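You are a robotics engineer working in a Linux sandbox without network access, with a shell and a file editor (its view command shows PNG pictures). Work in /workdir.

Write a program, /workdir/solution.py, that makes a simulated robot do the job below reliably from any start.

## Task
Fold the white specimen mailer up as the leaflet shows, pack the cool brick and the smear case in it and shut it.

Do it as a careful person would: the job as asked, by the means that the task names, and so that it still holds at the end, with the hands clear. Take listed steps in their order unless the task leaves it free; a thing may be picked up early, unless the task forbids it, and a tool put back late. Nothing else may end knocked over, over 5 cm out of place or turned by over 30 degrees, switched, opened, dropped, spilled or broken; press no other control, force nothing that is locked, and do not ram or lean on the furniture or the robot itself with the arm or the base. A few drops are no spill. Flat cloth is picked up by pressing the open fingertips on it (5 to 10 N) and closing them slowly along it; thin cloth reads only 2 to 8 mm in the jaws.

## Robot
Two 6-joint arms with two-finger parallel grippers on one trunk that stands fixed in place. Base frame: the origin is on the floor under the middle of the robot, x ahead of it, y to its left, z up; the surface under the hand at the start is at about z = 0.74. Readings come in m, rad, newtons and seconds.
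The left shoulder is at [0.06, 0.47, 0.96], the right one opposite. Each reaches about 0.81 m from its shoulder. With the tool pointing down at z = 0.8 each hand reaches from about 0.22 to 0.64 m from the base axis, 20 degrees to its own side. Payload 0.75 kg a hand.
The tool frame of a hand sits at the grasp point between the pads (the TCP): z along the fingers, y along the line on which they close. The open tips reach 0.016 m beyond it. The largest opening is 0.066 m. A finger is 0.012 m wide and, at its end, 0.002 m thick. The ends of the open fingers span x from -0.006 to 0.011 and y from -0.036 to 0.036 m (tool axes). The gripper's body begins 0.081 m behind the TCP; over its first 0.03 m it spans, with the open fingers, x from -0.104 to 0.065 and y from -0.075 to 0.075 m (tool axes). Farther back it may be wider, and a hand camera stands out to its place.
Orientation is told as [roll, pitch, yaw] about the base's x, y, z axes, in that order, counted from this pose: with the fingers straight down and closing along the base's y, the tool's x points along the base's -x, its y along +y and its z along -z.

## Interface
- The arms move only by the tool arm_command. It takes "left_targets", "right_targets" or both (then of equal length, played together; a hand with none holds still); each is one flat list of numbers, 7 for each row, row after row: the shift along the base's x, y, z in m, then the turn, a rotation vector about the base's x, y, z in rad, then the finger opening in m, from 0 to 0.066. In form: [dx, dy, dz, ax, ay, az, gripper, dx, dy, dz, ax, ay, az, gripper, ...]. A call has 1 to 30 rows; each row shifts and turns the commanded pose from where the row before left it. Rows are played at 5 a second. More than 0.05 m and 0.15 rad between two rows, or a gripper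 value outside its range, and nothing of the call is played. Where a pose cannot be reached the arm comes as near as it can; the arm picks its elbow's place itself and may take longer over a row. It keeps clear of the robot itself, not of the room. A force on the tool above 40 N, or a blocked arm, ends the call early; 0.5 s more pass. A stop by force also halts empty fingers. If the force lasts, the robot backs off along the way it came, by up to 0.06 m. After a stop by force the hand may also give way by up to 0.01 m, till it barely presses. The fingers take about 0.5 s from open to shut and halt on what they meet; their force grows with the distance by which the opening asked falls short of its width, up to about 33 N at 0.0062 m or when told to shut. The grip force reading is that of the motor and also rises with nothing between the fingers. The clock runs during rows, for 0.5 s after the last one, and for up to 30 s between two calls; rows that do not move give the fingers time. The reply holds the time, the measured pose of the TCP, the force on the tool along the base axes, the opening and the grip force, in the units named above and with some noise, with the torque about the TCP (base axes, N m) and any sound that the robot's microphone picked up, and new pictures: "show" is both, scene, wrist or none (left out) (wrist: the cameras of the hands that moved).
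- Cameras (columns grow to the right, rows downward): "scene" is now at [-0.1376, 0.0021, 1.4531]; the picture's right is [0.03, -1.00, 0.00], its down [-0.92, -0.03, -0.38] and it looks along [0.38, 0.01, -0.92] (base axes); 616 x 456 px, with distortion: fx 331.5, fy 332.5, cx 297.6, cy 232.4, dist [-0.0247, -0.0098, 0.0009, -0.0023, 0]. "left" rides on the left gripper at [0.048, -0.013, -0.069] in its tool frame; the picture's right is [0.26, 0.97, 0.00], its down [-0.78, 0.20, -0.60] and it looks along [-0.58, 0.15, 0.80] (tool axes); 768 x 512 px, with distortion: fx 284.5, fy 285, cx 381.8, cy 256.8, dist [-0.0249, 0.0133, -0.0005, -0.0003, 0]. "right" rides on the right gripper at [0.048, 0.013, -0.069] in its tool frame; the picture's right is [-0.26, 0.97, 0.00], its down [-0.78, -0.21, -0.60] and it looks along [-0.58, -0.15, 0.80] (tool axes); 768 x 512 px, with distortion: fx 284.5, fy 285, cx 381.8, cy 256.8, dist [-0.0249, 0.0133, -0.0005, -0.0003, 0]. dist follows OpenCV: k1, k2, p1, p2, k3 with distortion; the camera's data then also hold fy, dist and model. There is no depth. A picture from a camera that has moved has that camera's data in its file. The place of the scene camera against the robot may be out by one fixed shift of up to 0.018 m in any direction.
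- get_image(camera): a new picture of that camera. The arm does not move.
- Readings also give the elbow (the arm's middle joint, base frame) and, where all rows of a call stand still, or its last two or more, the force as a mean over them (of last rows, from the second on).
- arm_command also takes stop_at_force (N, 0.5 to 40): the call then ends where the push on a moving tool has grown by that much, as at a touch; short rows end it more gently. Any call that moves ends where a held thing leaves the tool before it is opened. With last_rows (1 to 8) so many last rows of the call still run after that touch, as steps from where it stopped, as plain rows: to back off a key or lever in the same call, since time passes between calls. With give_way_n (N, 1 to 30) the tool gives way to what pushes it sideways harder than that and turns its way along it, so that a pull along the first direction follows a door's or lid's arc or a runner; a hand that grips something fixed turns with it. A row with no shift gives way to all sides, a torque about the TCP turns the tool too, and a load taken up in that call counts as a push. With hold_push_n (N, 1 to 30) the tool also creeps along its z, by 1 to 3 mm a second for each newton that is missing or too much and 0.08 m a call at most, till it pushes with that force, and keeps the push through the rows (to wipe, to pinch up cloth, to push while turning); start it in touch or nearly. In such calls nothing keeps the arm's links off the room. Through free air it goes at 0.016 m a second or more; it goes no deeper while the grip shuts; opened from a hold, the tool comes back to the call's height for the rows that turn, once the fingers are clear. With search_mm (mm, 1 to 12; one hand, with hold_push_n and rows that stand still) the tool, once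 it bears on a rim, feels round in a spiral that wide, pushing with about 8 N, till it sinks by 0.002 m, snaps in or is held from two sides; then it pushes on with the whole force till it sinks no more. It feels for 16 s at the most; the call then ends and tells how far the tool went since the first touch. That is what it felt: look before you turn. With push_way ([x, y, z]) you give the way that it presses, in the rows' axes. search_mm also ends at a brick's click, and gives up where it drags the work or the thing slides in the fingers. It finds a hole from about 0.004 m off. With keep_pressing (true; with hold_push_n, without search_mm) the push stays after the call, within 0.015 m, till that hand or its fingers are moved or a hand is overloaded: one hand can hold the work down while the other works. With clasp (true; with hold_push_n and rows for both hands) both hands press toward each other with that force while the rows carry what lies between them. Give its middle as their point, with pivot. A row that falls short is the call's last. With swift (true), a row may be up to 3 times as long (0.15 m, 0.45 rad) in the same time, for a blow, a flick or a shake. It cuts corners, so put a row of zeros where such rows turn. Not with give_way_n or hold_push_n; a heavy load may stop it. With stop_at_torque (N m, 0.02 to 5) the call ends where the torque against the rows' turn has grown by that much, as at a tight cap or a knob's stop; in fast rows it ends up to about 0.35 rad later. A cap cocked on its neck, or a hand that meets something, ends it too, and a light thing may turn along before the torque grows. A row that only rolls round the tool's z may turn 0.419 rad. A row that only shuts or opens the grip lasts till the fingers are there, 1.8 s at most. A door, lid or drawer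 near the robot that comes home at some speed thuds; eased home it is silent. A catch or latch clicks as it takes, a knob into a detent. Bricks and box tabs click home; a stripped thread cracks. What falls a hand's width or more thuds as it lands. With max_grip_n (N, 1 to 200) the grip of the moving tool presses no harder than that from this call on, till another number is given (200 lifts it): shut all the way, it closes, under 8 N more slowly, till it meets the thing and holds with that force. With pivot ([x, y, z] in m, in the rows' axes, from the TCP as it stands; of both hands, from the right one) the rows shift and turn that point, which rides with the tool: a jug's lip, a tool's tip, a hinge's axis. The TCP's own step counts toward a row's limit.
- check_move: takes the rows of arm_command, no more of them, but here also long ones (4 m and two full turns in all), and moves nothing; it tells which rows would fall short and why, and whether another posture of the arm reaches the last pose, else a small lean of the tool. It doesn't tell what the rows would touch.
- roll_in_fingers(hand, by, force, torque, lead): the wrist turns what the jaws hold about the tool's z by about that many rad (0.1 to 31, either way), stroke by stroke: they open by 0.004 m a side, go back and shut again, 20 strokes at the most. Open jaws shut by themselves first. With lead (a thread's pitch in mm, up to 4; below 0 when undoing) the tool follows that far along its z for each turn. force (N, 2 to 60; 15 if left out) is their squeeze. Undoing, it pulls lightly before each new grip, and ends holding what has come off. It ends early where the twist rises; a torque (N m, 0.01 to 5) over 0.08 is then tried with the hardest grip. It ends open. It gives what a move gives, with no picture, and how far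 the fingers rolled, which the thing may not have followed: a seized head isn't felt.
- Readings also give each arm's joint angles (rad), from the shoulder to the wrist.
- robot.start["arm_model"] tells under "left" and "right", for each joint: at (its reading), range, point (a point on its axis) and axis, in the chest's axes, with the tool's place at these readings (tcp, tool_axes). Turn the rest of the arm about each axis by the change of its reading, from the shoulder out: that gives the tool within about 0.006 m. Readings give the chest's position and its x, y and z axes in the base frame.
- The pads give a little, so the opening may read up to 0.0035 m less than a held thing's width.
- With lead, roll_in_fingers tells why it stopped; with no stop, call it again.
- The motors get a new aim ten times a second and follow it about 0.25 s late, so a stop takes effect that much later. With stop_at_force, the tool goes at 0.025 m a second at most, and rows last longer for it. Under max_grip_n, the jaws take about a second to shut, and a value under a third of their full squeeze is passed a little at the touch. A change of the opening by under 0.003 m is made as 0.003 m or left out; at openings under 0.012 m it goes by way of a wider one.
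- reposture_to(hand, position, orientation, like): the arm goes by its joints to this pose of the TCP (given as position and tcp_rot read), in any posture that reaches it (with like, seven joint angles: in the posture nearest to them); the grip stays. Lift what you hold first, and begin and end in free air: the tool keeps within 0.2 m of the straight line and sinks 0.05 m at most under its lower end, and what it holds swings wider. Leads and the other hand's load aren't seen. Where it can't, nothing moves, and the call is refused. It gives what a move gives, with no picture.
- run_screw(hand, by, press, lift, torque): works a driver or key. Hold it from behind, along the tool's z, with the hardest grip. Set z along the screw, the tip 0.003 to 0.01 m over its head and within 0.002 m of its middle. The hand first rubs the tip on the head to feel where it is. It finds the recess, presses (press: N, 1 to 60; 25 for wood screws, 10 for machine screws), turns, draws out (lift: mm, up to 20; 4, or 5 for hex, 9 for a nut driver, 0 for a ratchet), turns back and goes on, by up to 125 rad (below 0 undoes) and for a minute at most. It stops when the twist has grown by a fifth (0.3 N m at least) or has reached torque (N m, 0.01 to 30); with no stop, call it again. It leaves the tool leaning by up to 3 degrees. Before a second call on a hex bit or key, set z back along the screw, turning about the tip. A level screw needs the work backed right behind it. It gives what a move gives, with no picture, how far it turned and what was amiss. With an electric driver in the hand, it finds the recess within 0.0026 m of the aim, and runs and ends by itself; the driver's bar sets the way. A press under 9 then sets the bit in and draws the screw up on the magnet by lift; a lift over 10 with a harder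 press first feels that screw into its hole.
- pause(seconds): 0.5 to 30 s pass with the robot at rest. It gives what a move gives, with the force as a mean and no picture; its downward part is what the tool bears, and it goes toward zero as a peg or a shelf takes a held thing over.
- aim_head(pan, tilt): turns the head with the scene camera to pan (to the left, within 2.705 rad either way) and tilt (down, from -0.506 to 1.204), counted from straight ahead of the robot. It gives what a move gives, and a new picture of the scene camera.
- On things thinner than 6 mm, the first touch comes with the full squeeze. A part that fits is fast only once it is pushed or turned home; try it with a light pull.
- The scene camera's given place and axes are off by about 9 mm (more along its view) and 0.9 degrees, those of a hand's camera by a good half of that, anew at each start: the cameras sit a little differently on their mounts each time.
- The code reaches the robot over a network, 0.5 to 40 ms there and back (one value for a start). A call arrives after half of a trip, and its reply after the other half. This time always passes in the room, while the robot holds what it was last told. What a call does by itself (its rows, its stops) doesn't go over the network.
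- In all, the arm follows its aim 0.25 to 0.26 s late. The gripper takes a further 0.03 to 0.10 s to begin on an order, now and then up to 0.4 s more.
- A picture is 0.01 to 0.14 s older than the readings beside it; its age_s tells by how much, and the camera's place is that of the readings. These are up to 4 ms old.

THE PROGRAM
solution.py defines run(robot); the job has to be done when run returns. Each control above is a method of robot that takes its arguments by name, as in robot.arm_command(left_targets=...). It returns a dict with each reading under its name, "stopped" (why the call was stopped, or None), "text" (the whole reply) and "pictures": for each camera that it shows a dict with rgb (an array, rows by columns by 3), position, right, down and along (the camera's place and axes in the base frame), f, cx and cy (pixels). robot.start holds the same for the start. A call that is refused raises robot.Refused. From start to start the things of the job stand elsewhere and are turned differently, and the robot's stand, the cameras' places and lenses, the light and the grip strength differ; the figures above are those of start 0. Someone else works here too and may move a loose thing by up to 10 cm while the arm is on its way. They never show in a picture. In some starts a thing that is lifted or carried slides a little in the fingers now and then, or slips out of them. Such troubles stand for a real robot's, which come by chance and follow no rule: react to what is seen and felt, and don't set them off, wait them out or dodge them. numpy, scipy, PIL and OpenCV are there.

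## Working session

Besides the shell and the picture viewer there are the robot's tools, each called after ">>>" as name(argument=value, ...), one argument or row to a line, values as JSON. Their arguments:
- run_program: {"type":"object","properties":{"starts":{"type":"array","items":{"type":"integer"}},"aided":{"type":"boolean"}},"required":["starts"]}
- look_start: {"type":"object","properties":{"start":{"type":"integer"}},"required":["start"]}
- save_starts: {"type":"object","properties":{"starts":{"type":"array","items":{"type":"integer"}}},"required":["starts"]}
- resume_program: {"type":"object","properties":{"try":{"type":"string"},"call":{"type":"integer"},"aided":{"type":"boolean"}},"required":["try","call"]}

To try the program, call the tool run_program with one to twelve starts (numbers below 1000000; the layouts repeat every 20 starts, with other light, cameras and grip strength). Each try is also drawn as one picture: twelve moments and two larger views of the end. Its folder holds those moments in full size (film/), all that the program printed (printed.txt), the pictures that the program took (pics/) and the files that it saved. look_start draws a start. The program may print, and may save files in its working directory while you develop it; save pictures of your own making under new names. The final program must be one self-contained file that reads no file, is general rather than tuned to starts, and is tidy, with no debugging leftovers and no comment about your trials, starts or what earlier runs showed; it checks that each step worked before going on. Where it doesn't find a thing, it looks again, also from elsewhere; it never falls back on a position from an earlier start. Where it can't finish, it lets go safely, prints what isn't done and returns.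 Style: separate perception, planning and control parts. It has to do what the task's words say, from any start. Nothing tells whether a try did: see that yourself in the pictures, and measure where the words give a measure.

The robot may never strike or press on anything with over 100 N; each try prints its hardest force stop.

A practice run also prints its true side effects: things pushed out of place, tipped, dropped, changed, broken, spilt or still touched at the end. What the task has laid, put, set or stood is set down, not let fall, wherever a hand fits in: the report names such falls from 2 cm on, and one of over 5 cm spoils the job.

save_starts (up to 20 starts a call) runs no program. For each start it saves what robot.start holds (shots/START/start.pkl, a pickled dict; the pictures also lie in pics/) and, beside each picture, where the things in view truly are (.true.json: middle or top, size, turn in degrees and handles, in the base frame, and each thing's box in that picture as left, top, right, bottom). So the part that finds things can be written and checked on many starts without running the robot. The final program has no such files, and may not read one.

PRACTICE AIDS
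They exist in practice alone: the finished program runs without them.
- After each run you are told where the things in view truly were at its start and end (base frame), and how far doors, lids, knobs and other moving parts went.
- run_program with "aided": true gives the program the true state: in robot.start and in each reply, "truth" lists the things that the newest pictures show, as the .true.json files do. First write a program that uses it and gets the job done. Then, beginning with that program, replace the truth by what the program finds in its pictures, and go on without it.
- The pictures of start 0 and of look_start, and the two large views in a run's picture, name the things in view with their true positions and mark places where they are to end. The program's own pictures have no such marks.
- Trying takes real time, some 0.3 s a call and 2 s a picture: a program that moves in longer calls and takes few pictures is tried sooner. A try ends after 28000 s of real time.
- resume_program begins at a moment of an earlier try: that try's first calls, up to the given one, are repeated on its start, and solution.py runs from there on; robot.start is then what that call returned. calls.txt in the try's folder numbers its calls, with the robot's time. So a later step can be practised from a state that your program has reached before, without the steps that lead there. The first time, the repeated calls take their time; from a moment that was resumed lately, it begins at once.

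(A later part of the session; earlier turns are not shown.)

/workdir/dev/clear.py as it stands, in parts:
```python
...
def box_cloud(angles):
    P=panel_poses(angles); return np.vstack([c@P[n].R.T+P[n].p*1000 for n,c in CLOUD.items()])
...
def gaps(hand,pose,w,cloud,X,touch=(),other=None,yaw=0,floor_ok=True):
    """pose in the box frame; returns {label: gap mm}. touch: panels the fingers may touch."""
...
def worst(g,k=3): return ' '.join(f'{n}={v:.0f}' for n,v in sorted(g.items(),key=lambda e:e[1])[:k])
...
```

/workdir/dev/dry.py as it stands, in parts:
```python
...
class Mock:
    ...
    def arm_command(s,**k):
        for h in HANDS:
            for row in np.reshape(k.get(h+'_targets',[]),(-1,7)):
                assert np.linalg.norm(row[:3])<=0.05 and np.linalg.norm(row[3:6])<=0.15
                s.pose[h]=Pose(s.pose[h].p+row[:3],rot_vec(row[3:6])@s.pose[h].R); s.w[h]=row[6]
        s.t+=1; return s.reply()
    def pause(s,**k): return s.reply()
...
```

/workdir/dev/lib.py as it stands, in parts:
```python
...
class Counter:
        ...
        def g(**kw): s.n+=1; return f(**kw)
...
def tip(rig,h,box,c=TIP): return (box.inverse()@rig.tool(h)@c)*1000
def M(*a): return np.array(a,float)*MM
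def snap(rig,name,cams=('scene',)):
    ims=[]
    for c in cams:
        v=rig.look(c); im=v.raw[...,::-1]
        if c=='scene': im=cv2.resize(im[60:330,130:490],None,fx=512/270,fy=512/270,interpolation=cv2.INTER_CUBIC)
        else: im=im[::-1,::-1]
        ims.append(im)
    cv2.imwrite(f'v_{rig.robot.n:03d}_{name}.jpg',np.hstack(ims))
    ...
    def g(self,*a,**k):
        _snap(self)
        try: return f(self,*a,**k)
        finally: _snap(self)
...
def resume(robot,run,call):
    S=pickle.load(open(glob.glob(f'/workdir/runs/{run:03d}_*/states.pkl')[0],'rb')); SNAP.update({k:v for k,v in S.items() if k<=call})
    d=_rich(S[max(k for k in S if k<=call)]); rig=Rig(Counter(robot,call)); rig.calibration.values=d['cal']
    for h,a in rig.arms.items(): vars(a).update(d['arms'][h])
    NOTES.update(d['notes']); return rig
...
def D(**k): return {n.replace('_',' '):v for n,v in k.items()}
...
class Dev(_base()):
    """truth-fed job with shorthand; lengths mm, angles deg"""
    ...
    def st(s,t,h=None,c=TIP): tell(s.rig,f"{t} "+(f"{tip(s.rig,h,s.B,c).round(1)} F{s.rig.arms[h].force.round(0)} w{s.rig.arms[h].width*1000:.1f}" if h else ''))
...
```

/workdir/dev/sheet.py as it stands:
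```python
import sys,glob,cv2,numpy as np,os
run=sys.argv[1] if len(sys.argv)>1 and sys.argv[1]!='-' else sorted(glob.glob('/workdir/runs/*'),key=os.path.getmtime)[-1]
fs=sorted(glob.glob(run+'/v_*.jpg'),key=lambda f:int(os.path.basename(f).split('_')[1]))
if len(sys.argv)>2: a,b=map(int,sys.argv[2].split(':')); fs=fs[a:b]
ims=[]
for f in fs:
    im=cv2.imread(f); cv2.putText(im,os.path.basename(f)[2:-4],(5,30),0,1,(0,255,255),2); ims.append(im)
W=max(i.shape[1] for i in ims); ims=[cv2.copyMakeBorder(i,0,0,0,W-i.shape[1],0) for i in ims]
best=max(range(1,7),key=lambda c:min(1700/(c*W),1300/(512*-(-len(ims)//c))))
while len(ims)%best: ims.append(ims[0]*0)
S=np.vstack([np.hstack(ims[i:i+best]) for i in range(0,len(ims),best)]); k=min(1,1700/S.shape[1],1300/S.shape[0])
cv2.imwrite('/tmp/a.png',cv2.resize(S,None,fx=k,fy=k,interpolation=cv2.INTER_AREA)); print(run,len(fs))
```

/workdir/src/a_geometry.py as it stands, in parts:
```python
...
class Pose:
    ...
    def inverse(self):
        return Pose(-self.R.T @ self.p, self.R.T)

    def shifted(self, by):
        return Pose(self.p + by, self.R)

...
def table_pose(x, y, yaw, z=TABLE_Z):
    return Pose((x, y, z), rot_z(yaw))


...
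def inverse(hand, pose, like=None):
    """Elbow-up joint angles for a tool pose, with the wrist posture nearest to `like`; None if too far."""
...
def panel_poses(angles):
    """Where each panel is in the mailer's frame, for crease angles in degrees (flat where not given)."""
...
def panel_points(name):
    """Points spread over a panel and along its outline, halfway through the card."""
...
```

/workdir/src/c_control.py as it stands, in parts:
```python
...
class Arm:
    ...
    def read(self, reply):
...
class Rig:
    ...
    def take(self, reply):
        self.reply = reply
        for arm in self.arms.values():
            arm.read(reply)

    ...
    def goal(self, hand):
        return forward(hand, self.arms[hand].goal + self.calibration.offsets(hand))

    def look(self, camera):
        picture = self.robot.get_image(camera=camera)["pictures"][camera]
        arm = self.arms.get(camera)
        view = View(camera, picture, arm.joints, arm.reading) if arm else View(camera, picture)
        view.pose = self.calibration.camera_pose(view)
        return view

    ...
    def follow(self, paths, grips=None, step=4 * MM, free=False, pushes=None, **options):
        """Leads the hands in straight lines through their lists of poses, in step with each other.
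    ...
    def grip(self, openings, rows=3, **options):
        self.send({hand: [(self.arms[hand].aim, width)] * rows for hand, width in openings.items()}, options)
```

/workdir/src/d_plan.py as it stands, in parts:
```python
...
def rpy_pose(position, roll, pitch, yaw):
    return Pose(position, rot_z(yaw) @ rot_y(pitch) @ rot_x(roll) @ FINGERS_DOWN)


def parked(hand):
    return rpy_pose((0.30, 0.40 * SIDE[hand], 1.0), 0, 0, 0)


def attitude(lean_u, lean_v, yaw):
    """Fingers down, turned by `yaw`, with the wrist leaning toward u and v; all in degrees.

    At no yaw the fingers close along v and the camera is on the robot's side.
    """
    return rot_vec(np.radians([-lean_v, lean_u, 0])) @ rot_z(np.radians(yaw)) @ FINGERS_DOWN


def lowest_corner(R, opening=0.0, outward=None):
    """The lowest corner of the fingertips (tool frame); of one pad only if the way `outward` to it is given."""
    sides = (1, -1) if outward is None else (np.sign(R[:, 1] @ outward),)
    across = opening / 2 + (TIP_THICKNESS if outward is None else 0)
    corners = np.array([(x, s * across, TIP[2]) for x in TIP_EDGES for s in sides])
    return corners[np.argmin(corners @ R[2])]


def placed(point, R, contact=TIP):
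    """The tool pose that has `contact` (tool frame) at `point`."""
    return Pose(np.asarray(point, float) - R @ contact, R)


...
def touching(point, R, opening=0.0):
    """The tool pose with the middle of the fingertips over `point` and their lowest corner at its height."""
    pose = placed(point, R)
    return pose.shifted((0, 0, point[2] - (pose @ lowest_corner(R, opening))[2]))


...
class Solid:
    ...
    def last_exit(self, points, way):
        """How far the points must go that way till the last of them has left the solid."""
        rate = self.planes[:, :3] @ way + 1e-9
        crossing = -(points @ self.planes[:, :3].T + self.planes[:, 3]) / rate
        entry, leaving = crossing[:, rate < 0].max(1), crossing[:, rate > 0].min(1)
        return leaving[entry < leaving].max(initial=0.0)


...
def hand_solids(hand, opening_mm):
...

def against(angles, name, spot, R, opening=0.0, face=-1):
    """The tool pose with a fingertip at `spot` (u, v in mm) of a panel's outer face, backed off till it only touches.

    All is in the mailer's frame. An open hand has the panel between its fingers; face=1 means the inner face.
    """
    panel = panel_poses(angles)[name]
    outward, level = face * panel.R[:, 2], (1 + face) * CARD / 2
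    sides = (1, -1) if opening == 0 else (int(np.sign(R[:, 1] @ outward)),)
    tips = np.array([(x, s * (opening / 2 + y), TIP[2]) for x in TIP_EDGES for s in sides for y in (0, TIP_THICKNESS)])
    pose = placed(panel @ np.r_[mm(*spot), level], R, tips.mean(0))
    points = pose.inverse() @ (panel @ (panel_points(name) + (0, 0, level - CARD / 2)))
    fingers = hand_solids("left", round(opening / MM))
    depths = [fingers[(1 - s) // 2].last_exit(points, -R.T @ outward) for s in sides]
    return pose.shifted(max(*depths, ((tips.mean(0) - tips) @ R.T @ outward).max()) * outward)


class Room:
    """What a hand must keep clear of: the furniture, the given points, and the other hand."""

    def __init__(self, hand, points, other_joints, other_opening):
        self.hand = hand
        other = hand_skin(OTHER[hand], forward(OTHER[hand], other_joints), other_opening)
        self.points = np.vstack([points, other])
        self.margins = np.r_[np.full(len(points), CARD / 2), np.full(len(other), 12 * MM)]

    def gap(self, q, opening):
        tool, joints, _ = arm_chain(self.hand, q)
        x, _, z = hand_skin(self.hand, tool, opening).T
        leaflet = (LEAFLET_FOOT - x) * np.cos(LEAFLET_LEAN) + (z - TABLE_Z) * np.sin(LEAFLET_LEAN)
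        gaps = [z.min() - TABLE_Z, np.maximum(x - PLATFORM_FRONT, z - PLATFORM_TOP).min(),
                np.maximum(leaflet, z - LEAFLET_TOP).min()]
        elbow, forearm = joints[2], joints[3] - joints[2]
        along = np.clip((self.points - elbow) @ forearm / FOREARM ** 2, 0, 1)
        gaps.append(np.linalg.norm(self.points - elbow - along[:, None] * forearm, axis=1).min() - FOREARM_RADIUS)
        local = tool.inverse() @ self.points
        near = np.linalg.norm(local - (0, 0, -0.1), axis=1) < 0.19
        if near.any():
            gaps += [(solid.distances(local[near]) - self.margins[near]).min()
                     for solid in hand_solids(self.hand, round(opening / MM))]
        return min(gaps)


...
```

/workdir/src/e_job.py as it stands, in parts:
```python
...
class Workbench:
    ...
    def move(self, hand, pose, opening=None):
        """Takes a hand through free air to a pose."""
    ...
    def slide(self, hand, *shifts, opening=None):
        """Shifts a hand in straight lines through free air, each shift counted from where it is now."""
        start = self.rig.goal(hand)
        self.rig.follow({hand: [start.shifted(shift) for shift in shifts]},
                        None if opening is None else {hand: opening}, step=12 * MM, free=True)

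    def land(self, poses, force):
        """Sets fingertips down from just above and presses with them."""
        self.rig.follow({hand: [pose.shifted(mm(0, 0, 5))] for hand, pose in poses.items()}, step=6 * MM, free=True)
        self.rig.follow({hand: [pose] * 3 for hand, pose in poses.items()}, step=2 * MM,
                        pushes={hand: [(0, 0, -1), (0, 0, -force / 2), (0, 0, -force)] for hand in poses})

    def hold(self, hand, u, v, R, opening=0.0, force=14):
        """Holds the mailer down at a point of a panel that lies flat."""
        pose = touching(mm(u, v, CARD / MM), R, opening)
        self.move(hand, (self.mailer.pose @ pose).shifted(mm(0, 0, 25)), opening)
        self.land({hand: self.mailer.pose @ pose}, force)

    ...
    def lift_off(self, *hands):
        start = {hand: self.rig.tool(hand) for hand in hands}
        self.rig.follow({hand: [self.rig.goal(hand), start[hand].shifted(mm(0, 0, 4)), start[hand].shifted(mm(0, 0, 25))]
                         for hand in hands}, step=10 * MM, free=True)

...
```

```bash
cd /workdir; cat >> dev/clear.py <<'EOF'
def along(knots,n=4):
    K=np.array(knots,float); return np.vstack([K[:1]]+[np.linspace(a,b,n+1)[1:] for a,b in zip(K,K[1:])])
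EOF
cat > /tmp/t.py <<'EOF'
exec(open('/workdir/dev/lib.py').read())
base=D(front=82,back=83,lid=3)
ear,spot='right back ear',(84,-135)
for K in ([(-15,5,-50,180),(30,-3,-42,180),(55,-8,-28,180),(75,-15,-12,180),(95,-25,-3,180),(157,-32,-3,180)],
          [(-15,5,-50,180),(25,0,-40,190),(45,-5,-28,200),(65,-14,-12,205),(90,-26,-3,200),(157,-32,-3,190)],
          [(-15,5,-50,200),(25,0,-40,210),(45,-5,-28,220),(65,-14,-12,220),(90,-26,-3,215),(157,-32,-3,190)],):
    print()
    for phi,lu,lv,yaw in along(K,2):
        A={**base,ear:phi}; T=against(A,ear,spot,attitude(lu,lv,yaw)); g=gaps('right',T,0,box_cloud(A),0.40,touch=(ear,))
        q=inverse('right',table_pose(0.4,0,0)@T); g.pop('sing'); g.pop('joints')
        print(phi,worst(g,2),q[3:])
EOF
python3 /tmp/t.py
```

```text
-15.0 body/RW=15 f-/RW=24 [1.18 0.93 2.69]
7.5 body/RW=14 f-/RO=18 [1.2  0.8  2.63]
30.0 body/RW=11 f-/RW=18 [1.23 0.66 2.6 ]
42.5 f-/RW=10 body/RW=18 [1.05 0.54 2.81]
55.0 f-/RW=19 cam/RW=20 [0.76 0.46 3.12]
65.0 cam/RW=8 f-/RO=21 [ 0.32  0.43 -2.71]
75.0 cam/RW=3 f-/RO=23 [-0.08  0.5  -2.29]
85.0 cam/RW=11 f-/RO=23 [-0.36  0.53 -1.99]
95.0 cam/RW=18 f+/base=24 [-0.58  0.6  -1.76]
126.0 cam/RW=19 f-/base=22 [-0.67  0.64 -1.66]
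157.0 cam/lid=12 f+/back=14 [-0.75  0.65 -1.59]

-15.0 body/RW=15 f-/RW=24 [1.18 0.93 2.69]
5.0 body/RW=13 f-/RO=17 [1.14 0.82 2.61]
25.0 body/RW=9 f-/RW=14 [1.09 0.71 2.58]
35.0 f-/RW=10 body/RW=19 [0.94 0.61 2.65]
45.0 cam/RW=13 f+/RW=18 [0.73 0.54 2.78]
55.0 cam/RW=-4 f-/RO=21 [0.36 0.48 3.13]
65.0 cam/RW=-5 f-/RO=23 [-0.04  0.51 -2.78]
77.5 cam/RW=4 f+/RO=24 [-0.36  0.51 -2.4 ]
90.0 cam/RW=13 f-/front=21 [-0.63  0.58 -2.07]
123.5 cam/RW=16 f-/front=22 [-0.7   0.62 -1.89]
157.0 cam/lid=9 f+/back=12 [-0.75  0.65 -1.77]

-15.0 body/RW=14 body/table=24 [1.18 0.93 2.34]
5.0 body/RW=13 f+/RO=19 [1.14 0.82 2.26]
25.0 f-/RW=13 f+/RO=20 [1.09 0.71 2.23]
35.0 cam/RW=14 f-/RO=18 [0.94 0.61 2.3 ]
45.0 cam/RW=-1 f-/RO=20 [0.73 0.54 2.44]
55.0 cam/RW=-9 f-/RO=21 [0.36 0.48 2.82]
65.0 cam/RW=-4 f+/RW=20 [-0.03  0.51 -3.05]
77.5 cam/RW=5 f+/RW=23 [-0.35  0.51 -2.67]
90.0 cam/RW=14 f-/front=17 [-0.63  0.57 -2.33]
123.5 cam/lid=15 f-/front=20 [-0.7   0.62 -2.03]
157.0 cam/lid=9 f+/back=12 [-0.75  0.65 -1.77]
```

```bash
cd /workdir; cat > /tmp/t.py <<'EOF'
exec(open('/workdir/dev/lib.py').read())
base=D(front=82,back=83,lid=3)
ear,spot='right back ear',(84,-135)
for K in ([(-15,5,-50,90),(25,-8,-42,90),(50,-17,-27,85),(75,-27,-12,80),(100,-31,-5,85),(157,-33,-3,90)],
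          [(-15,5,-50,80),(25,-8,-42,75),(50,-17,-27,70),(75,-27,-12,70),(100,-31,-5,75),(157,-33,-3,80)],
          ):
    print()
    for phi,lu,lv,yaw in along(K,2):
        A={**base,ear:phi}; T=against(A,ear,spot,attitude(lu,lv,yaw)); g=gaps('right',T,0,box_cloud(A),0.40,touch=(ear,))
        q=inverse('right',table_pose(0.4,0,0)@T); g.pop('sing'); g.pop('joints')
        print(phi,worst(g,2),q[3:])
ear,spot='right front ear',(-84,-135)
for K in ([(-15,-5,-10,90),(90,-10,-8,90),(157,-12,-8,90)],):
    print()
    for phi,lu,lv,yaw in along(K,3):
        A={**base,ear:phi,'right back ear':90}; T=against(A,ear,spot,attitude(lu,lv,yaw)); g=gaps('right',T,0,box_cloud(A),0.40,touch=(ear,))
        q=inverse('right',table_pose(0.4,0,0)@T); g.pop('sing'); g.pop('joints')
        print(phi,worst(g,2),q[3:])
EOF
python3 /tmp/t.py
```

```text
-15.0 lump/RW=21 f+/RO=24 [ 1.17  0.93 -2.01]
5.0 f+/RO=17 f-/RO=17 [ 1.23  0.76 -2.12]
25.0 f+/RO=19 f-/RO=19 [ 1.33  0.58 -2.23]
37.5 f-/RW=14 body/RW=18 [ 1.2   0.4  -2.03]
50.0 body/RW=9 f-/RW=13 [ 0.82  0.25 -1.58]
62.5 body/RW=8 f-/RO=19 [-0.08  0.21 -0.6 ]
75.0 body/RW=12 f-/RO=21 [-0.69  0.34  0.07]
87.5 body/RW=19 f-/RO=22 [-0.78  0.44  0.14]
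100.0 f-/RO=22 f+/RFE=24 [-0.82  0.54  0.14]
128.5 f-/base=21 body/lid=23 [-0.79  0.61  0.08]
157.0 body/lid=13 f+/back=15 [-0.77  0.66 -0.01]

-15.0 lump/RW=21 f+/RW=22 [ 1.17  0.93 -1.83]
5.0 f+/RO=19 f-/RO=19 [ 1.23  0.76 -1.9 ]
25.0 f+/RO=19 f-/RO=19 [ 1.34  0.58 -1.96]
37.5 lump/tuck=13 f+/RO=19 [ 1.2   0.4  -1.76]
50.0 lump/tuck=8 f-/RW=13 [ 0.81  0.25 -1.31]
62.5 body/RW=11 f-/RW=18 [-0.07  0.21 -0.4 ]
75.0 body/RW=13 f+/RO=21 [-0.68  0.34  0.24]
87.5 body/RW=15 f-/RO=20 [-0.78  0.43  0.31]
100.0 f+/RFE=18 f-/RO=20 [-0.82  0.54  0.32]
128.5 f+/RFE=20 body/lid=20 [-0.79  0.61  0.25]
157.0 body/lid=12 f+/back=13 [-0.77  0.66  0.16]

-15.0 f-/front=19 f+/front=22 [ 0.07  0.54 -0.71]
20.0 f+/RO=23 f-/RO=23 [ 0.03  0.55 -0.73]
55.0 f+/front=19 f-/front=23 [-0.02  0.59 -0.71]
90.0 f+/front=19 f-/RBE=22 [-0.07  0.64 -0.65]
112.33333333333333 f-/RBE=18 f+/RBE=18 [-0.09  0.66 -0.62]
134.66666666666666 f+/front=16 f-/RBE=19 [-0.11  0.68 -0.57]
157.0 f+/front=6 f-/base=24 [-0.14  0.68 -0.51]
```

```bash
cd /workdir; cat > solution.py <<'EOF'
exec(open('/workdir/dev/lib.py').read())
def run(robot):
    rig=resume(robot,45,144); d=Dev(rig); B=d.B
    def sweep(hand,crease,spot,K,hold):
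        s=SIDE[hand]
        def P(a,lu,lv,yaw): return d.B@against({**d.mailer.angles,crease:a},crease,(spot[0],s*spot[1]),attitude(lu,s*lv,-s*yaw))
        path=[P(*k) for k in along(K,3)]
        d.move(hand,path[0].shifted(-0.04*path[0].R[:,2]),0.0)
        rig.follow({hand:path[:1]},step=0.008,free=True)
        rig.follow({hand:path[1:]},step=0.005); d.st(crease,hand)
        rig.take(rig.robot.pause(seconds=hold)); 
        rig.look(hand); d.st('held')
        T=path[-1]; back=P(110,*K[-1][1:])
        rig.follow({hand:[P(135,*K[-1][1:]),back,back.shifted(-0.05*back.R[:,2])]},step=0.01,free=True)
        d.mailer.angles[crease]=90
    BACK=[(-20,5,50,90),(25,-6,42,90),(50,-14,26,85),(75,-24,12,80),(100,-31,5,85),(130,-33,3,90),(157,-33,3,90)]
    FRONT=[(-20,-5,10,90),(30,-7,10,90),(90,-10,8,90),(125,-10,8,90),(157,-10,8,90)]
    d.land({'left':d.B@touching(M(0,175,2.8),attitude(0,28,90),OPEN)},14)
    sweep('right','right back ear',(84,135),BACK,10)
    sweep('right','right front ear',(-84,135),FRONT,10)
    d.lift_off('left'); d.move('right',parked('right')); B=d.see('right back ear','right front ear','front','back'); snap(rig,'right')
    d.hold('right',0,-175,attitude(0,-28,-90),OPEN)
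    sweep('left','left back ear',(84,135),BACK,10)
    sweep('left','left front ear',(-84,135),FRONT,10)
    d.lift_off('right'); d.move('left',parked('left')); B=d.see('left back ear','left front ear','front','back'); snap(rig,'left')
EOF
python3 dev/dry.py; tail -4 runs/045_start12/calls.txt
```

```text
142 287.4 s arm_command
143 289.0 s arm_command
144 289.0 s get_image
145 289.1 s get_imageTraceback (most recent call last):
  File "/workdir/dev/dry.py", line 60, in <module>
    t=time.time(); G['run'](m); print('dry ok',m.t,'calls',round(time.time()-t,1),'s')
                   ~~~~~~~~^^^
  File "solution.py", line 23, in run
    sweep('left','left back ear',(84,135),BACK,10)
    ~~~~~^^^^^^^^^^^^^^^^^^^^^^^^^^^^^^^^^^^^^^^^^
  File "solution.py", line 14, in sweep
    rig.follow({hand:[P(135,*K[-1][1:]),back,back.shifted(-0.05*back.R[:,2])]},step=0.01,free=True)
    ~~~~~~~~~~^^^^^^^^^^^^^^^^^^^^^^^^^^^^^^^^^^^^^^^^^^^^^^^^^^^^^^^^^^^^^^^^^^^^^^^^^^^^^^^^^^^^^
  File "/workdir/src/c_control.py", line 186, in follow
    return self.play({hand: self.solve_path(hand, [row[0] for row in rows]) for hand, rows in dense.items()},
                            ~~~~~~~~~~~~~~~^^^^^^^^^^^^^^^^^^^^^^^^^^^^^^^^
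  File "/workdir/src/c_control.py", line 112, in solve_path
    raise Unfinished(f"the {hand} hand cannot reach {np.round(pose.p, 3)}")
dry.Unfinished: the left hand cannot reach [0.42 0.07 0.79]
```

```bash
cd /workdir; sed -i 's/^t=time.time(); G/_sp=Rig.solve_path\ndef sp(s,hand,poses):\n    try: return _sp(s,hand,poses)\n    except Unfinished:\n        q=s.joints(hand); print("  from",q)\n        for p in poses[::max(1,len(poses)\/\/6)]+poses[-1:]:\n            q=inverse(hand,p,q); print("    ",p.p.round(3),q)\n        raise\nRig.solve_path=sp\nt=time.time(); G/' dev/dry.py; python3 dev/dry.py 2>&1 | head -14
```

```text
  from [ 0.99  0.73  1.52  2.36 -0.69 -3.11]
     [0.42 0.07 0.79] [ 1.    0.71  1.57  2.34 -0.67 -3.08]
     [0.42 0.08 0.79] [ 1.    0.69  1.61  2.33 -0.66 -3.05]
     [0.41 0.08 0.79] [ 1.    0.67  1.64  2.31 -0.65 -3.03]
     [0.41 0.09 0.79] [ 1.    0.65  1.68  2.29 -0.64 -3.01]
     [0.41 0.1  0.79] [ 1.    0.63  1.71  2.28 -0.62 -3.  ]
     [0.4 0.1 0.8] [ 1.01  0.6   1.73  2.29 -0.64 -3.  ]
     [0.4  0.1  0.81] [ 1.02  0.58  1.74  2.3  -0.65 -3.01]
     [0.39 0.1  0.81] [ 1.03  0.55  1.75  2.31 -0.66 -3.02]
     [0.39 0.1  0.82] [ 1.04  0.53  1.76  2.33 -0.68 -3.02]
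     [0.38 0.1  0.83] [ 1.05  0.5   1.78  2.34 -0.7  -3.03]
     [0.38 0.1  0.83] [ 1.05  0.5   1.78  2.34 -0.7  -3.03]
Traceback (most recent call last):
  File "/workdir/dev/dry.py", line 69, in <module>
```

```bash
cd /workdir; sed -i 's/s.w\[h\]=row\[6\]/s.w[h]=row[6]; s.q[h]=inverse(h,s.pose[h],s.q[h])/' dev/dry.py; python3 dev/dry.py 2>&1 | head -14
```

```text
dry ok 31 calls 0.8 s
```

>>> resume_program(
  try="runs/045_start12",
  call=144,
  aided=true,
)

```text
start 12: the program ran to its end; ended at 424 s after 43 calls; force stops 0; side effects: none; picture: runs/046_start12/film.png
truly, at the start (base frame, m): white specimen mailer middle [0.336, 0.004, 0.741], turned -88.0 degrees; cool brick middle [0.305, 0.377, 0.748], turned -115.0 degrees; white specimen mailer inside top [0.34, 0.004, 0.743], turned -88.0 degrees; smear case middle [0.434, -0.285, 0.748], turned 118.0 degrees; white specimen mailer left inner wall middle [0.328, 0.195, 0.741], turned to 0.0 degrees (shut 90.0, open 0.0); white specimen mailer left wall top middle [0.329, 0.164, 0.741], turned to 0.0 degrees (shut 90.0, open 0.0); white specimen mailer left outer wall middle [0.331, 0.131, 0.741], turned to -0.0 degrees (shut 90.0, open 0.0); white specimen mailer left back ear middle [0.415, 0.127, 0.741], turned to 0.0 degrees (shut 90.0, open 0.0); white specimen mailer left front ear middle [0.247, 0.12, 0.741], turned to -0.0 degrees (shut 90.0, open 0.0); white specimen mailer left lid wing middle [0.502, 0.119, 0.741], turned to 0.0 degrees (shut 90.0, open 0.0); white specimen mailer right front ear middle [0.257, -0.119, 0.741], turned to -0.0 degrees (shut 90.0, open 0.0); white specimen mailer back wall middle [0.421, 0.007, 0.741], turned to -0.0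 degrees (shut 90.0, open 0.0); white specimen mailer right outer wall middle [0.341, -0.123, 0.741], turned to -0.0 degrees (shut 90.0, open 0.0); white specimen mailer front wall middle [0.251, 0.0, 0.741], turned to 0.0 degrees (shut 90.0, open 0.0); white specimen mailer right wall top middle [0.342, -0.156, 0.741], turned to 0.0 degrees (shut 90.0, open 0.0); white specimen mailer right inner wall middle [0.344, -0.188, 0.741], turned to 0.0 degrees (shut 90.0, open 0.0)
truly, at the end (base frame, m): white specimen mailer middle [0.431, 0.007, 0.742], turned -84.0 degrees; cool brick middle [0.305, 0.377, 0.748], turned -115.0 degrees; white specimen mailer inside top [0.435, 0.008, 0.743], turned -84.0 degrees; smear case middle [0.363, -0.47, 0.748], turned -180.0 degrees; white specimen mailer right inner wall middle [0.452, -0.183, 0.741], turned to 0.2 degrees (shut 90.0, open 0.0); white specimen mailer right wall top middle [0.448, -0.152, 0.742], turned to -0.2 degrees (shut 90.0, open 0.0); white specimen mailer right outer wall middle [0.445, -0.12, 0.742], turned to 0.0 degrees (shut 90.0, open 0.0); white specimen mailer right front ear middle [0.383, -0.118, 0.769], turned to 11.0 degrees (shut 90.0, open 0.0); white specimen mailer right back ear middle [0.484, -0.082, 0.776], turned to 91.1 degrees (shut 90.0, open 0.0); white specimen mailer right lid wing middle [0.539, -0.09, 0.848], turned to -3.8 degrees (shut 90.0, open 0.0); white specimen mailer front wall middle [0.366, 0.0, 0.769], turned to 71.9 degrees (shut 90.0, open 0.0); white specimen mailer back wall middle [0.497, 0.014, 0.769], turned to 69.3 degrees (shut 90.0, open 0.0); white specimen mailer lid middle [0.526, 0.018, 0.847], turned to 1.0 degrees (shut 90.0, open 0.0); white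 specimen mailer tuck flap middle [0.553, 0.021, 0.923], turned to -0.0 degrees (shut 90.0, open 0.0); white specimen mailer left front ear middle [0.379, 0.096, 0.776], turned to 93.1 degrees (shut 90.0, open 0.0); white specimen mailer left back ear middle [0.463, 0.105, 0.776], turned to 91.7 degrees (shut 90.0, open 0.0)
truly, parts that move: white specimen mailer left inner wall turns from 90 (shut) to 0 (open) degrees: 0 at the start, 0 to 1.2 on the way, 1.2 at the end; white specimen mailer left wall top turns from 90 (shut) to 0 (open) degrees: 0 at the start, -0.3 to 1.1 on the way, 1 at the end; white specimen mailer left outer wall turns from 90 (shut) to 0 (open) degrees: -0 at the start, -1.2 to 0.9 on the way, 0 at the end; white specimen mailer left back ear turns from 90 (shut) to 0 (open) degrees: 0 at the start, -4.7 to 153.7 on the way, 91.7 at the end; white specimen mailer left front ear turns from 90 (shut) to 0 (open) degrees: -0 at the start, -5.6 to 156.1 on the way, 93.1 at the end; white specimen mailer left lid wing turns from 90 (shut) to 0 (open) degrees: 0 at the start, 0 to 0 on the way, -0 at the end; white specimen mailer right front ear turns from 90 (shut) to 0 (open) degrees: -0 at the start, -5.6 to 11 on the way, 11 at the end; white specimen mailer back wall turns from 90 (shut) to 0 (open) degrees: -0 at the start, -0 to 90 on the way, 69.3 at the end
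#151 right back ear [ 43.7 -59.6  32.9] F[-3. -3.  2.] w0.0 back=70.2 front=82.4 LBE=-1.1 lid=1.1 RW=-3.8 n13 [398, 7, 742] -87.0 
#153 held  back=70.2 front=82.3 LBE=-1.1 lid=1.1 RW=-3.8 n13 [398, 7, 742] -87.0 
#158 right front ear [-31.3 -62.2  33.1] F[-4. -4.  2.] w0.0 back=70.2 front=92.6 LBE=-1.1 RBE=91.1 RFE=11.0 RI=1.2 n13 [422, 11, 742] -81.0 
#160 held  back=70.2 front=92.9 LBE=-1.1 RBE=91.1 RFE=11.0 RI=1.2 n13 [422, 11, 742] -81.0 
box [422.5  11. ] 8.2 RBE=91 RFE=11 front=82 back=70
#173 left back ear [45.5 59.2 34.6] F[-3.  5.  1.] w0.0 back=69.3 front=82.4 LBE=153.7 lid=1.0 RBE=91.1 RFE=11.0 n12 [421, 11, 742] -82.0 
#175 held  back=69.3 front=82.4 LBE=153.7 lid=1.0 RBE=91.1 RFE=11.0 n12 [421, 11, 742] -82.0 
#180 left front ear [-28.8  64.7  33.1] F[-3.  4.  1.] w0.0 back=69.3 front=73.1 LBE=91.7 LFE=156.1 LI=1.2 LT=1.1 RBE=91.1 RFE=11.0 n12 [431, 7, 742] -84.0 
#182 held  back=69.3 front=73.1 LBE=91.7 LFE=156.0 LI=1.2 LT=1.1 RBE=91.1 RFE=11.0 n12 [431, 7, 742] -84.0 
box [432.2   6.9] 6.0 LBE=92 LFE=93 front=72 back=69
```

```bash
cd /workdir; python3 - <<'EOF'
s=open('solution.py').read()
s=s.replace("FRONT=[(-20,-5,10,90),(30,-7,10,90),(90,-10,8,90),(125,-10,8,90),(157,-10,8,90)]","FRONT=[(-20,0,45,90),(30,0,45,90),(70,0,38,90),(100,0,22,90),(130,0,8,90),(160,0,3,90)]")
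s=s.replace("d.land({'left':d.B@touching(M(0,175,2.8),attitude(0,28,90),OPEN)},14)","d.hold('left',0,120,attitude(0,28,90),OPEN,18)")
s=s.replace("d.hold('right',0,-175,attitude(0,-28,-90),OPEN)","d.hold('right',0,-120,attitude(0,-28,-90),OPEN,18)")
s=s.replace("(84,135)","(78,139)").replace("(-84,135)","(-80,140)").replace("(157,-33,3,90)]","(160,-33,3,90)]")
open('solution.py','w').write(s)
EOF
python3 dev/dry.py 2>&1 | head -14
```

```text
dry ok 32 calls 0.9 s
```

>>> resume_program(
  try="runs/045_start12",
  call=144,
  aided=true,
)

```text
start 12: the program ran to its end; ended at 439 s after 44 calls; force stops 0; side effects: none; picture: runs/047_start12/film.png
truly, at the start (base frame, m): white specimen mailer middle [0.336, 0.004, 0.741], turned -88.0 degrees; cool brick middle [0.305, 0.377, 0.748], turned -115.0 degrees; white specimen mailer inside top [0.34, 0.004, 0.743], turned -88.0 degrees; smear case middle [0.434, -0.285, 0.748], turned 118.0 degrees; white specimen mailer left inner wall middle [0.328, 0.195, 0.741], turned to 0.0 degrees (shut 90.0, open 0.0); white specimen mailer left wall top middle [0.329, 0.164, 0.741], turned to 0.0 degrees (shut 90.0, open 0.0); white specimen mailer left outer wall middle [0.331, 0.131, 0.741], turned to -0.0 degrees (shut 90.0, open 0.0); white specimen mailer left back ear middle [0.415, 0.127, 0.741], turned to 0.0 degrees (shut 90.0, open 0.0); white specimen mailer left front ear middle [0.247, 0.12, 0.741], turned to -0.0 degrees (shut 90.0, open 0.0); white specimen mailer left lid wing middle [0.502, 0.119, 0.741], turned to 0.0 degrees (shut 90.0, open 0.0); white specimen mailer right front ear middle [0.257, -0.119, 0.741], turned to -0.0 degrees (shut 90.0, open 0.0); white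 specimen mailer back wall middle [0.421, 0.007, 0.741], turned to -0.0 degrees (shut 90.0, open 0.0); white specimen mailer right outer wall middle [0.341, -0.123, 0.741], turned to -0.0 degrees (shut 90.0, open 0.0); white specimen mailer front wall middle [0.251, 0.0, 0.741], turned to 0.0 degrees (shut 90.0, open 0.0); white specimen mailer right wall top middle [0.342, -0.156, 0.741], turned to 0.0 degrees (shut 90.0, open 0.0); white specimen mailer right inner wall middle [0.344, -0.188, 0.741], turned to 0.0 degrees (shut 90.0, open 0.0)
truly, at the end (base frame, m): white specimen mailer middle [0.398, 0.007, 0.742], turned -88.0 degrees; cool brick middle [0.305, 0.377, 0.748], turned -115.0 degrees; white specimen mailer inside top [0.402, 0.007, 0.743], turned -88.0 degrees; smear case middle [0.363, -0.47, 0.748], turned -180.0 degrees; white specimen mailer right outer wall middle [0.403, -0.121, 0.741], turned to -0.0 degrees (shut 90.0, open 0.0); white specimen mailer right wall top middle [0.405, -0.153, 0.742], turned to 0.2 degrees (shut 90.0, open 0.0); white specimen mailer right front ear middle [0.363, -0.089, 0.774], turned to 91.2 degrees (shut 90.0, open 0.0); white specimen mailer right back ear middle [0.444, -0.085, 0.776], turned to 93.4 degrees (shut 90.0, open 0.0); white specimen mailer right inner wall middle [0.406, -0.185, 0.742], turned to -0.0 degrees (shut 90.0, open 0.0); white specimen mailer right lid wing middle [0.495, -0.098, 0.85], turned to -3.8 degrees (shut 90.0, open 0.0); white specimen mailer front wall middle [0.335, 0.004, 0.769], turned to 76.6 degrees (shut 90.0, open 0.0); white specimen mailer back wall middle [0.464, 0.009, 0.769], turned to 71.7 degrees (shut 90.0, open 0.0); white specimen mailer lid middle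 [0.489, 0.01, 0.849], turned to 1.1 degrees (shut 90.0, open 0.0); white specimen mailer tuck flap middle [0.513, 0.011, 0.926], turned to -0.0 degrees (shut 90.0, open 0.0); white specimen mailer left front ear middle [0.356, 0.098, 0.774], turned to 94.4 degrees (shut 90.0, open 0.0); white specimen mailer left back ear middle [0.436, 0.101, 0.776], turned to 95.2 degrees (shut 90.0, open 0.0)
truly, parts that move: white specimen mailer left inner wall turns from 90 (shut) to 0 (open) degrees: 0 at the start, 0 to 0.3 on the way, 0.2 at the end; white specimen mailer left wall top turns from 90 (shut) to 0 (open) degrees: 0 at the start, -0.3 to 0.2 on the way, 0.2 at the end; white specimen mailer left outer wall turns from 90 (shut) to 0 (open) degrees: -0 at the start, -0 to -0 on the way, 0 at the end; white specimen mailer left back ear turns from 90 (shut) to 0 (open) degrees: 0 at the start, -1.1 to 159.4 on the way, 95.2 at the end; white specimen mailer left front ear turns from 90 (shut) to 0 (open) degrees: -0 at the start, -0.9 to 158.2 on the way, 94.4 at the end; white specimen mailer left lid wing turns from 90 (shut) to 0 (open) degrees: 0 at the start, 0 to 0 on the way, -0 at the end; white specimen mailer right front ear turns from 90 (shut) to 0 (open) degrees: -0 at the start, -0.9 to 153.1 on the way, 91.2 at the end; white specimen mailer back wall turns from 90 (shut) to 0 (open) degrees: -0 at the start, -0 to 89 on the way, 71.7 at the end
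#152 right back ear [ 41.8 -52.   26. ] F[-4. -4.  2.] w0.0 back=70.6 front=82.3 LBE=-1.1 lid=1.3 RW=-3.8 n12 [398, 7, 741] -88.0 
#154 held  back=70.6 front=82.3 LBE=-1.1 lid=1.3 RW=-3.8 n12 [398, 7, 741] -88.0 
#159 right front ear [-29.9 -56.5  30.3] F[-2. -5.  1.] w0.0 back=70.6 front=81.5 LBE=-1.1 lid=1.3 RBE=93.5 RFE=153.1 n13 [398, 7, 741] -88.0 
#161 held  back=70.6 front=81.5 LBE=-1.1 lid=1.3 RBE=93.5 RFE=153.1 n13 [398, 7, 741] -88.0 
box [399.7   6.8] 2.3 RBE=94 RFE=91 front=74 back=71
#174 left back ear [44.9 53.7 27.8] F[-4.  5.  1.] w0.0 back=71.7 front=74.5 LBE=159.3 lid=1.1 RBE=93.5 RFE=91.2 n12 [398, 7, 741] -88.0 
#176 held  back=71.7 front=74.5 LBE=159.4 lid=1.1 RBE=93.5 RFE=91.2 n12 [398, 7, 742] -88.0 
#181 left front ear [-35.9  55.5  31.9] F[-4.  5.  2.] w0.0 back=71.7 front=80.4 LBE=95.2 LFE=158.2 RBE=93.4 RFE=91.2 RW=-3.8 n12 [398, 7, 741] -88.0 
#183 held  back=71.7 front=80.4 LBE=95.2 LFE=158.1 RBE=93.4 RFE=91.2 RW=-3.8 n12 [398, 7, 741] -88.0 
box [399.8   6.8] 2.3 LBE=95 LFE=94 front=77 back=72
```

```bash
cd /workdir; python3 dev/sheet.py; tail -3 runs/047_start12/calls.txt
```

```text
/workdir/runs/047_start12 2
186 439.1 s arm_command
187 439.1 s get_image
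188 439.2 s get_image
```

View /tmp/a.png

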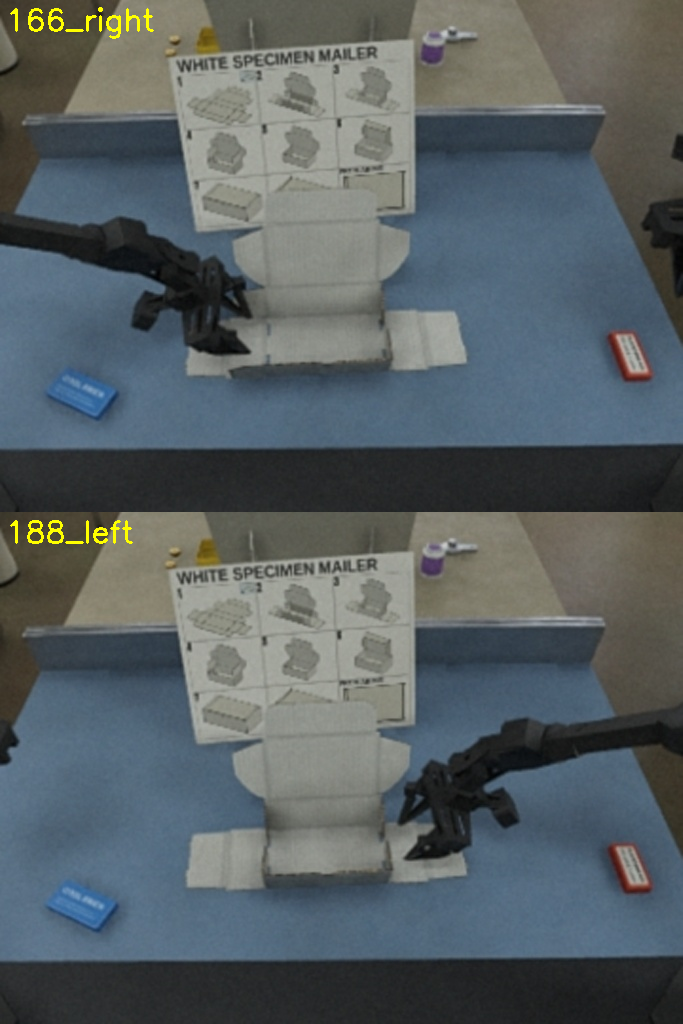

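```bash
cd /workdir; python3 - <<'EOF'
p='src/d_plan.py'; s=open(p).read()
a=s.index('def against('); b=s.index('class Room:')
s=s[:a]+'''def against(angles, name, spot, R, opening=0.0, finger=None):
    """The tool pose with a fingertip at `spot` (u, v in mm) of a panel's outer face, backed off till it only touches.

    All is in the mailer's frame. With an open hand, `finger` points from its middle to the finger that touches.
    """
    panel = panel_poses(angles)[name]
    outward = -panel.R[:, 2]
    sides = (1, -1) if finger is None else (int(np.sign(R[:, 1] @ finger)),)
    tips = np.array([(x, s * (opening / 2 + y), TIP[2]) for x in TIP_EDGES for s in sides for y in (0, TIP_THICKNESS)])
    pose = placed(panel @ mm(*spot, 0), R, tips.mean(0))
    points = pose.inverse() @ (panel @ (panel_points(name) * (1, 1, 0)))
    fingers = hand_solids("left", round(opening / MM))
    depths = [fingers[(1 - s) // 2].last_exit(points, -R.T @ outward) for s in sides]
    return pose.shifted(max(*depths, ((tips.mean(0) - tips) @ R.T @ outward).max()) * outward)


def under_edge(angles, name, spot, R, opening, finger, depth=0.0):
    """The tool pose with one pad on the lower rim of a panel at `spot`, `depth` from the pad's tip."""
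    return placed(panel_poses(angles)[name] @ mm(*spot, 0), R, lowest_corner(R, opening, finger) - (0, 0, depth))


'''+s[b:]
open(p,'w').write(s)
EOF
cat > solution.py <<'EOF'
exec(open('/workdir/dev/lib.py').read())
def run(robot):
    rig=resume(robot,47,187); d=Dev(rig); B=d.B
    hand='right'; s=SIDE[hand]; other=OTHER[hand]; out=np.array([0,s,0.]); inner=f'{hand} inner'
    def A(a,t,i): return {f'{hand} outer':a,f'{hand} top':t,inner:i}
    d.lift_off('right'); d.move('right',rpy_pose((0.36,0.26*s,0.86),0,0,0),0.04)
    d.hold(other,-15,-s*38,attitude(0,-s*22,-s*90)); B=d.see()
    w=0.04; R=attitude(0,s*40,0); F=B.R@(-out)
    def E(a,b,depth): return B@under_edge(A(a,b/2,b/2),inner,(-5,s*220.4),R,w,out,depth*MM)
    start=E(0,0,0).shifted(-8*MM*F)
    d.move(hand,start.shifted(M(0,0,20)),w); d.land({hand:start},3)
    rig.follow({hand:[E(0,0,0),E(2,3,4),E(5,7,8),E(12,12,11),E(25,13,12)]},step=0.003,pushes={hand:[3*F+(0,0,-3),4*F+(0,0,-1),4*F,3*F,2*F]}); d.st('pried',hand)
    def P(a,t,i,lu,lv,yaw,w,finger,r=208): return B@against(A(a,t,i),inner,(-5,s*r),attitude(lu,s*lv,-s*yaw),w*MM,finger)
    rig.follow({hand:[P(a,t,i,0,40,0,40,out) for a,t,i in ((40,7,7),(55,7,7),(70,7,7),(85,7,7),(90,12,12),(90,20,17))]},step=0.007); d.st('up',hand)
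    snap(rig,'up')
    rig.take(rig.robot.pause(seconds=5))
    rig.follow({hand:[P(a,t,i,0,40,0,40,out) for a,t,i in ((85,7,7),(60,5,5),(35,0,0))]},step=0.012,free=True); d.st('back',hand)
    d.slide(hand,-0.03*rig.goal(hand).R[:,2]); B=d.see(f'{hand} outer',f'{hand} top',inner)
    d.mailer.angles.update(A(50,3,3))
    K=[(35,2,2,15,56),(60,7,7,15,56),(88,7,7,15,56),(90,25,15,15,56),(90,50,15,15,56),(90,70,15,10,56)]
    path=[P(a,t,i,-8,lv,180,w,-out) for a,t,i,lv,w in K]
    d.move(hand,path[0].shifted(M(0,0,25)),0.056)
    rig.follow({hand:path[:1]},step=0.008,free=True)
    rig.follow({hand:path[1:]},step=0.006); d.st('over',hand); snap(rig,'over',('scene',hand))
    def S(t,i,lv):
        R=attitude(-8,s*lv,-s*180); tip=panel_poses(A(90,t,i))[inner]@M(-5,s*208,0)
        w=max((100.6*MM-s*tip[1])/np.cos(np.radians(lv)),0.008)
        return B@placed(tip,R,lowest_corner(R,w,-out)),w
    for seg in (((80,20,8),(90,30,5),(90,45,3)),((90,60,0),(90,75,0),(90,88,0))):
        Q=[S(*k) for k in seg]
        rig.follow({hand:[q[0] for q in Q]},{hand:[q[1] for q in Q]},step=0.003); d.st(seg[-1],hand); snap(rig,'in',('scene',hand))
    rig.grip({hand:0}); d.st('shut',hand)
    rig.grip({hand:0.03}); d.slide(hand,M(0,0,70)); d.st('open',hand);  snap(rig,'done',('scene',hand)); d.st('seen')
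EOF
python3 dev/dry.py 2>&1 | head -24
```

```text
dry ok 22 calls 0.4 s
```

>>> resume_program(
  try="runs/047_start12",
  call=187,
  aided=true,
)

```text
start 12: the program ran to its end; ended at 509 s after 34 calls; force stops 0; side effects: post box is still touched; picture: runs/048_start12/film.png
truly, at the start (base frame, m): white specimen mailer middle [0.336, 0.004, 0.741], turned -88.0 degrees; cool brick middle [0.305, 0.377, 0.748], turned -115.0 degrees; white specimen mailer inside top [0.34, 0.004, 0.743], turned -88.0 degrees; smear case middle [0.434, -0.285, 0.748], turned 118.0 degrees; white specimen mailer left inner wall middle [0.328, 0.195, 0.741], turned to 0.0 degrees (shut 90.0, open 0.0); white specimen mailer left wall top middle [0.329, 0.164, 0.741], turned to 0.0 degrees (shut 90.0, open 0.0); white specimen mailer left outer wall middle [0.331, 0.131, 0.741], turned to -0.0 degrees (shut 90.0, open 0.0); white specimen mailer left back ear middle [0.415, 0.127, 0.741], turned to 0.0 degrees (shut 90.0, open 0.0); white specimen mailer left front ear middle [0.247, 0.12, 0.741], turned to -0.0 degrees (shut 90.0, open 0.0); white specimen mailer left lid wing middle [0.502, 0.119, 0.741], turned to 0.0 degrees (shut 90.0, open 0.0); white specimen mailer right front ear middle [0.257, -0.119, 0.741], turned to -0.0 degrees (shut 90.0, open 0.0); white specimen mailer back wall middle [0.421, 0.007, 0.741], turned to -0.0 degrees (shut 90.0, open 0.0); white specimen mailer right outer wall middle [0.341, -0.123, 0.741], turned to -0.0 degrees (shut 90.0, open 0.0); white specimen mailer front wall middle [0.251, 0.0, 0.741], turned to 0.0 degrees (shut 90.0, open 0.0); white specimen mailer right wall top middle [0.342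, -0.156, 0.741], turned to 0.0 degrees (shut 90.0, open 0.0); white specimen mailer right inner wall middle [0.344, -0.188, 0.741], turned to 0.0 degrees (shut 90.0, open 0.0)
truly, at the end (base frame, m): white specimen mailer middle [0.398, 0.007, 0.741], turned -88.0 degrees; cool brick middle [0.305, 0.377, 0.748], turned -115.0 degrees; white specimen mailer inside top [0.402, 0.007, 0.743], turned -88.0 degrees; smear case middle [0.363, -0.47, 0.748], turned -180.0 degrees; white specimen mailer left front ear middle [0.356, 0.099, 0.774], turned to 90.6 degrees (shut 90.0, open 0.0); white specimen mailer front wall middle [0.335, 0.004, 0.769], turned to 76.5 degrees (shut 90.0, open 0.0); white specimen mailer left back ear middle [0.436, 0.101, 0.776], turned to 95.2 degrees (shut 90.0, open 0.0); white specimen mailer right front ear middle [0.364, -0.089, 0.774], turned to 91.2 degrees (shut 90.0, open 0.0); white specimen mailer right back ear middle [0.444, -0.085, 0.776], turned to 93.4 degrees (shut 90.0, open 0.0); white specimen mailer left outer wall middle [0.393, 0.134, 0.742], turned to 0.0 degrees (shut 90.0, open 0.0); white specimen mailer back wall middle [0.464, 0.009, 0.769], turned to 71.7 degrees (shut 90.0, open 0.0); white specimen mailer right outer wall middle [0.404, -0.121, 0.742], turned to 0.0 degrees (shut 90.0, open 0.0); white specimen mailer left wall top middle [0.392, 0.166, 0.742], turned to 0.2 degrees (shut 90.0, open 0.0); white specimen mailer right wall top middle [0.405, -0.153, 0.742], turned to 0.0 degrees (shut 90.0, open 0.0); white specimen mailer lid middle [0.489, 0.01, 0.849], turned to 1.1 degrees (shut 90.0, open 0.0); white specimen mailer right inner wall middle [0.406, -0.185, 0.742], turned to -0.1 degrees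 (shut 90.0, open 0.0)
truly, parts that move: white specimen mailer left inner wall turns from 90 (shut) to 0 (open) degrees: 0 at the start, 0 to 0.3 on the way, 0.2 at the end; white specimen mailer left wall top turns from 90 (shut) to 0 (open) degrees: 0 at the start, -0.3 to 0.2 on the way, 0.2 at the end; white specimen mailer left outer wall turns from 90 (shut) to 0 (open) degrees: -0 at the start, -0 to -0 on the way, 0 at the end; white specimen mailer left back ear turns from 90 (shut) to 0 (open) degrees: 0 at the start, -1.1 to 159.4 on the way, 95.2 at the end; white specimen mailer left front ear turns from 90 (shut) to 0 (open) degrees: -0 at the start, -0.9 to 158.2 on the way, 90.6 at the end; white specimen mailer left lid wing turns from 90 (shut) to 0 (open) degrees: 0 at the start, 0 to 0 on the way, -0 at the end; white specimen mailer right front ear turns from 90 (shut) to 0 (open) degrees: -0 at the start, -0.9 to 153.1 on the way, 91.2 at the end; white specimen mailer back wall turns from 90 (shut) to 0 (open) degrees: -0 at the start, -0 to 89 on the way, 71.7 at the end
box [400.1   6. ] 2.1
#197 pried [ -13.1 -175.2   69.5] F[ 0.  0. -4.] w39.8 back=71.7 front=76.6 LBE=95.2 LFE=90.6 RBE=93.4 RFE=91.2 RW=-3.8 n12 [399, 6, 741] -88.0 
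#198 up [ -4.4 -55.2 117.2] F[-4. -2.  1.] w39.8 back=71.7 front=76.6 LBE=95.2 LFE=90.6 lid=1.1 RBE=93.4 RFE=91.2 RW=-3.8 n12 [398, 6, 741] -88.0 
#201 back [  -4.8 -176.    73.7] F[1. 1. 1.] w39.8 back=71.7 front=76.6 LBE=95.2 LFE=90.6 RFE=91.2 RW=-3.8 n12 [398, 6, 741] -88.0 
box [399.7   6.4] 2.3 RO=0 RT=0 RI=-0
#208 over [ -3.6 -72.9  62.7] F[-2. -3.  1.] w55.8 back=71.7 front=76.6 LBE=95.2 LFE=90.6 lid=1.1 RBE=93.4 RFE=91.2 RW=-3.8 n12 [398, 7, 741] -88.0 
#211 (90, 45, 3) [  1.2 -77.2  28.6] F[-3. -4.  0.] w41.0 back=71.7 front=76.6 LBE=95.2 LFE=90.6 RBE=93.4 RFE=91.2 RW=-3.8 n12 [398, 7, 741] -88.0 
#214 (90, 88, 0) [  2.6 -93.1  13.9] F[ 3.  5. -3.] w12.1 back=71.7 front=76.6 LBE=95.2 LFE=90.6 RBE=93.4 RFE=91.2 RW=-3.8 n12 [398, 7, 741] -88.0 
#217 shut [  3.  -93.3  14. ] F[2. 3. 0.] w0.8 back=71.7 front=76.5 LBE=95.2 LFE=90.6 RBE=93.4 RFE=92.4 RW=-3.8 n12 [398, 7, 741] -88.0 
#219 open [  3.1 -93.3  85.5] F[ 1.  1. -3.] w29.6 back=71.7 front=76.5 LBE=95.2 LFE=90.6 lid=1.1 RBE=93.4 RFE=91.2 RW=-3.8 n12 [398, 7, 741] -88.0 
#221 seen  back=71.7 front=76.5 LBE=95.2 LFE=90.6 lid=1.1 RBE=93.4 RFE=91.2 RW=-3.8 n12 [398, 7, 741] -88.0
```

```bash
cd /workdir; python3 - <<'EOF'
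s=open('solution.py').read()
a=s.index("    rig.follow({hand:[E(0,0,0),"); b=s.index("    def P(a,t")
s=s[:a]+'''    C=lowest_corner(R,w,out); d.st('landed',hand,C)
    rig.follow({hand:[E(0,0,0)]*2},step=0.002,pushes={hand:4*F+(0,0,-3)}); d.st('in',hand,C)
    rig.follow({hand:[E(2,3,9.5)]*2},step=0.002,pushes={hand:5*F+(0,0,-2)}); d.st('ramp',hand,C)
    rig.follow({hand:[E(5,7,11),E(12,12,11),E(25,13,12)]},step=0.003,pushes={hand:[4*F,3*F,2*F]}); d.st('pried',hand,C)
    if ang(rig).get('right outer',20)<10: return
'''+s[b:]
s=s.replace("-s*38","-s*32")
open('solution.py','w').write(s)
EOF
python3 dev/dry.py 2>&1 | head -24
```

```text
  ! ['run:35'] right hand 6
dry ok 24 calls 0.4 s
```

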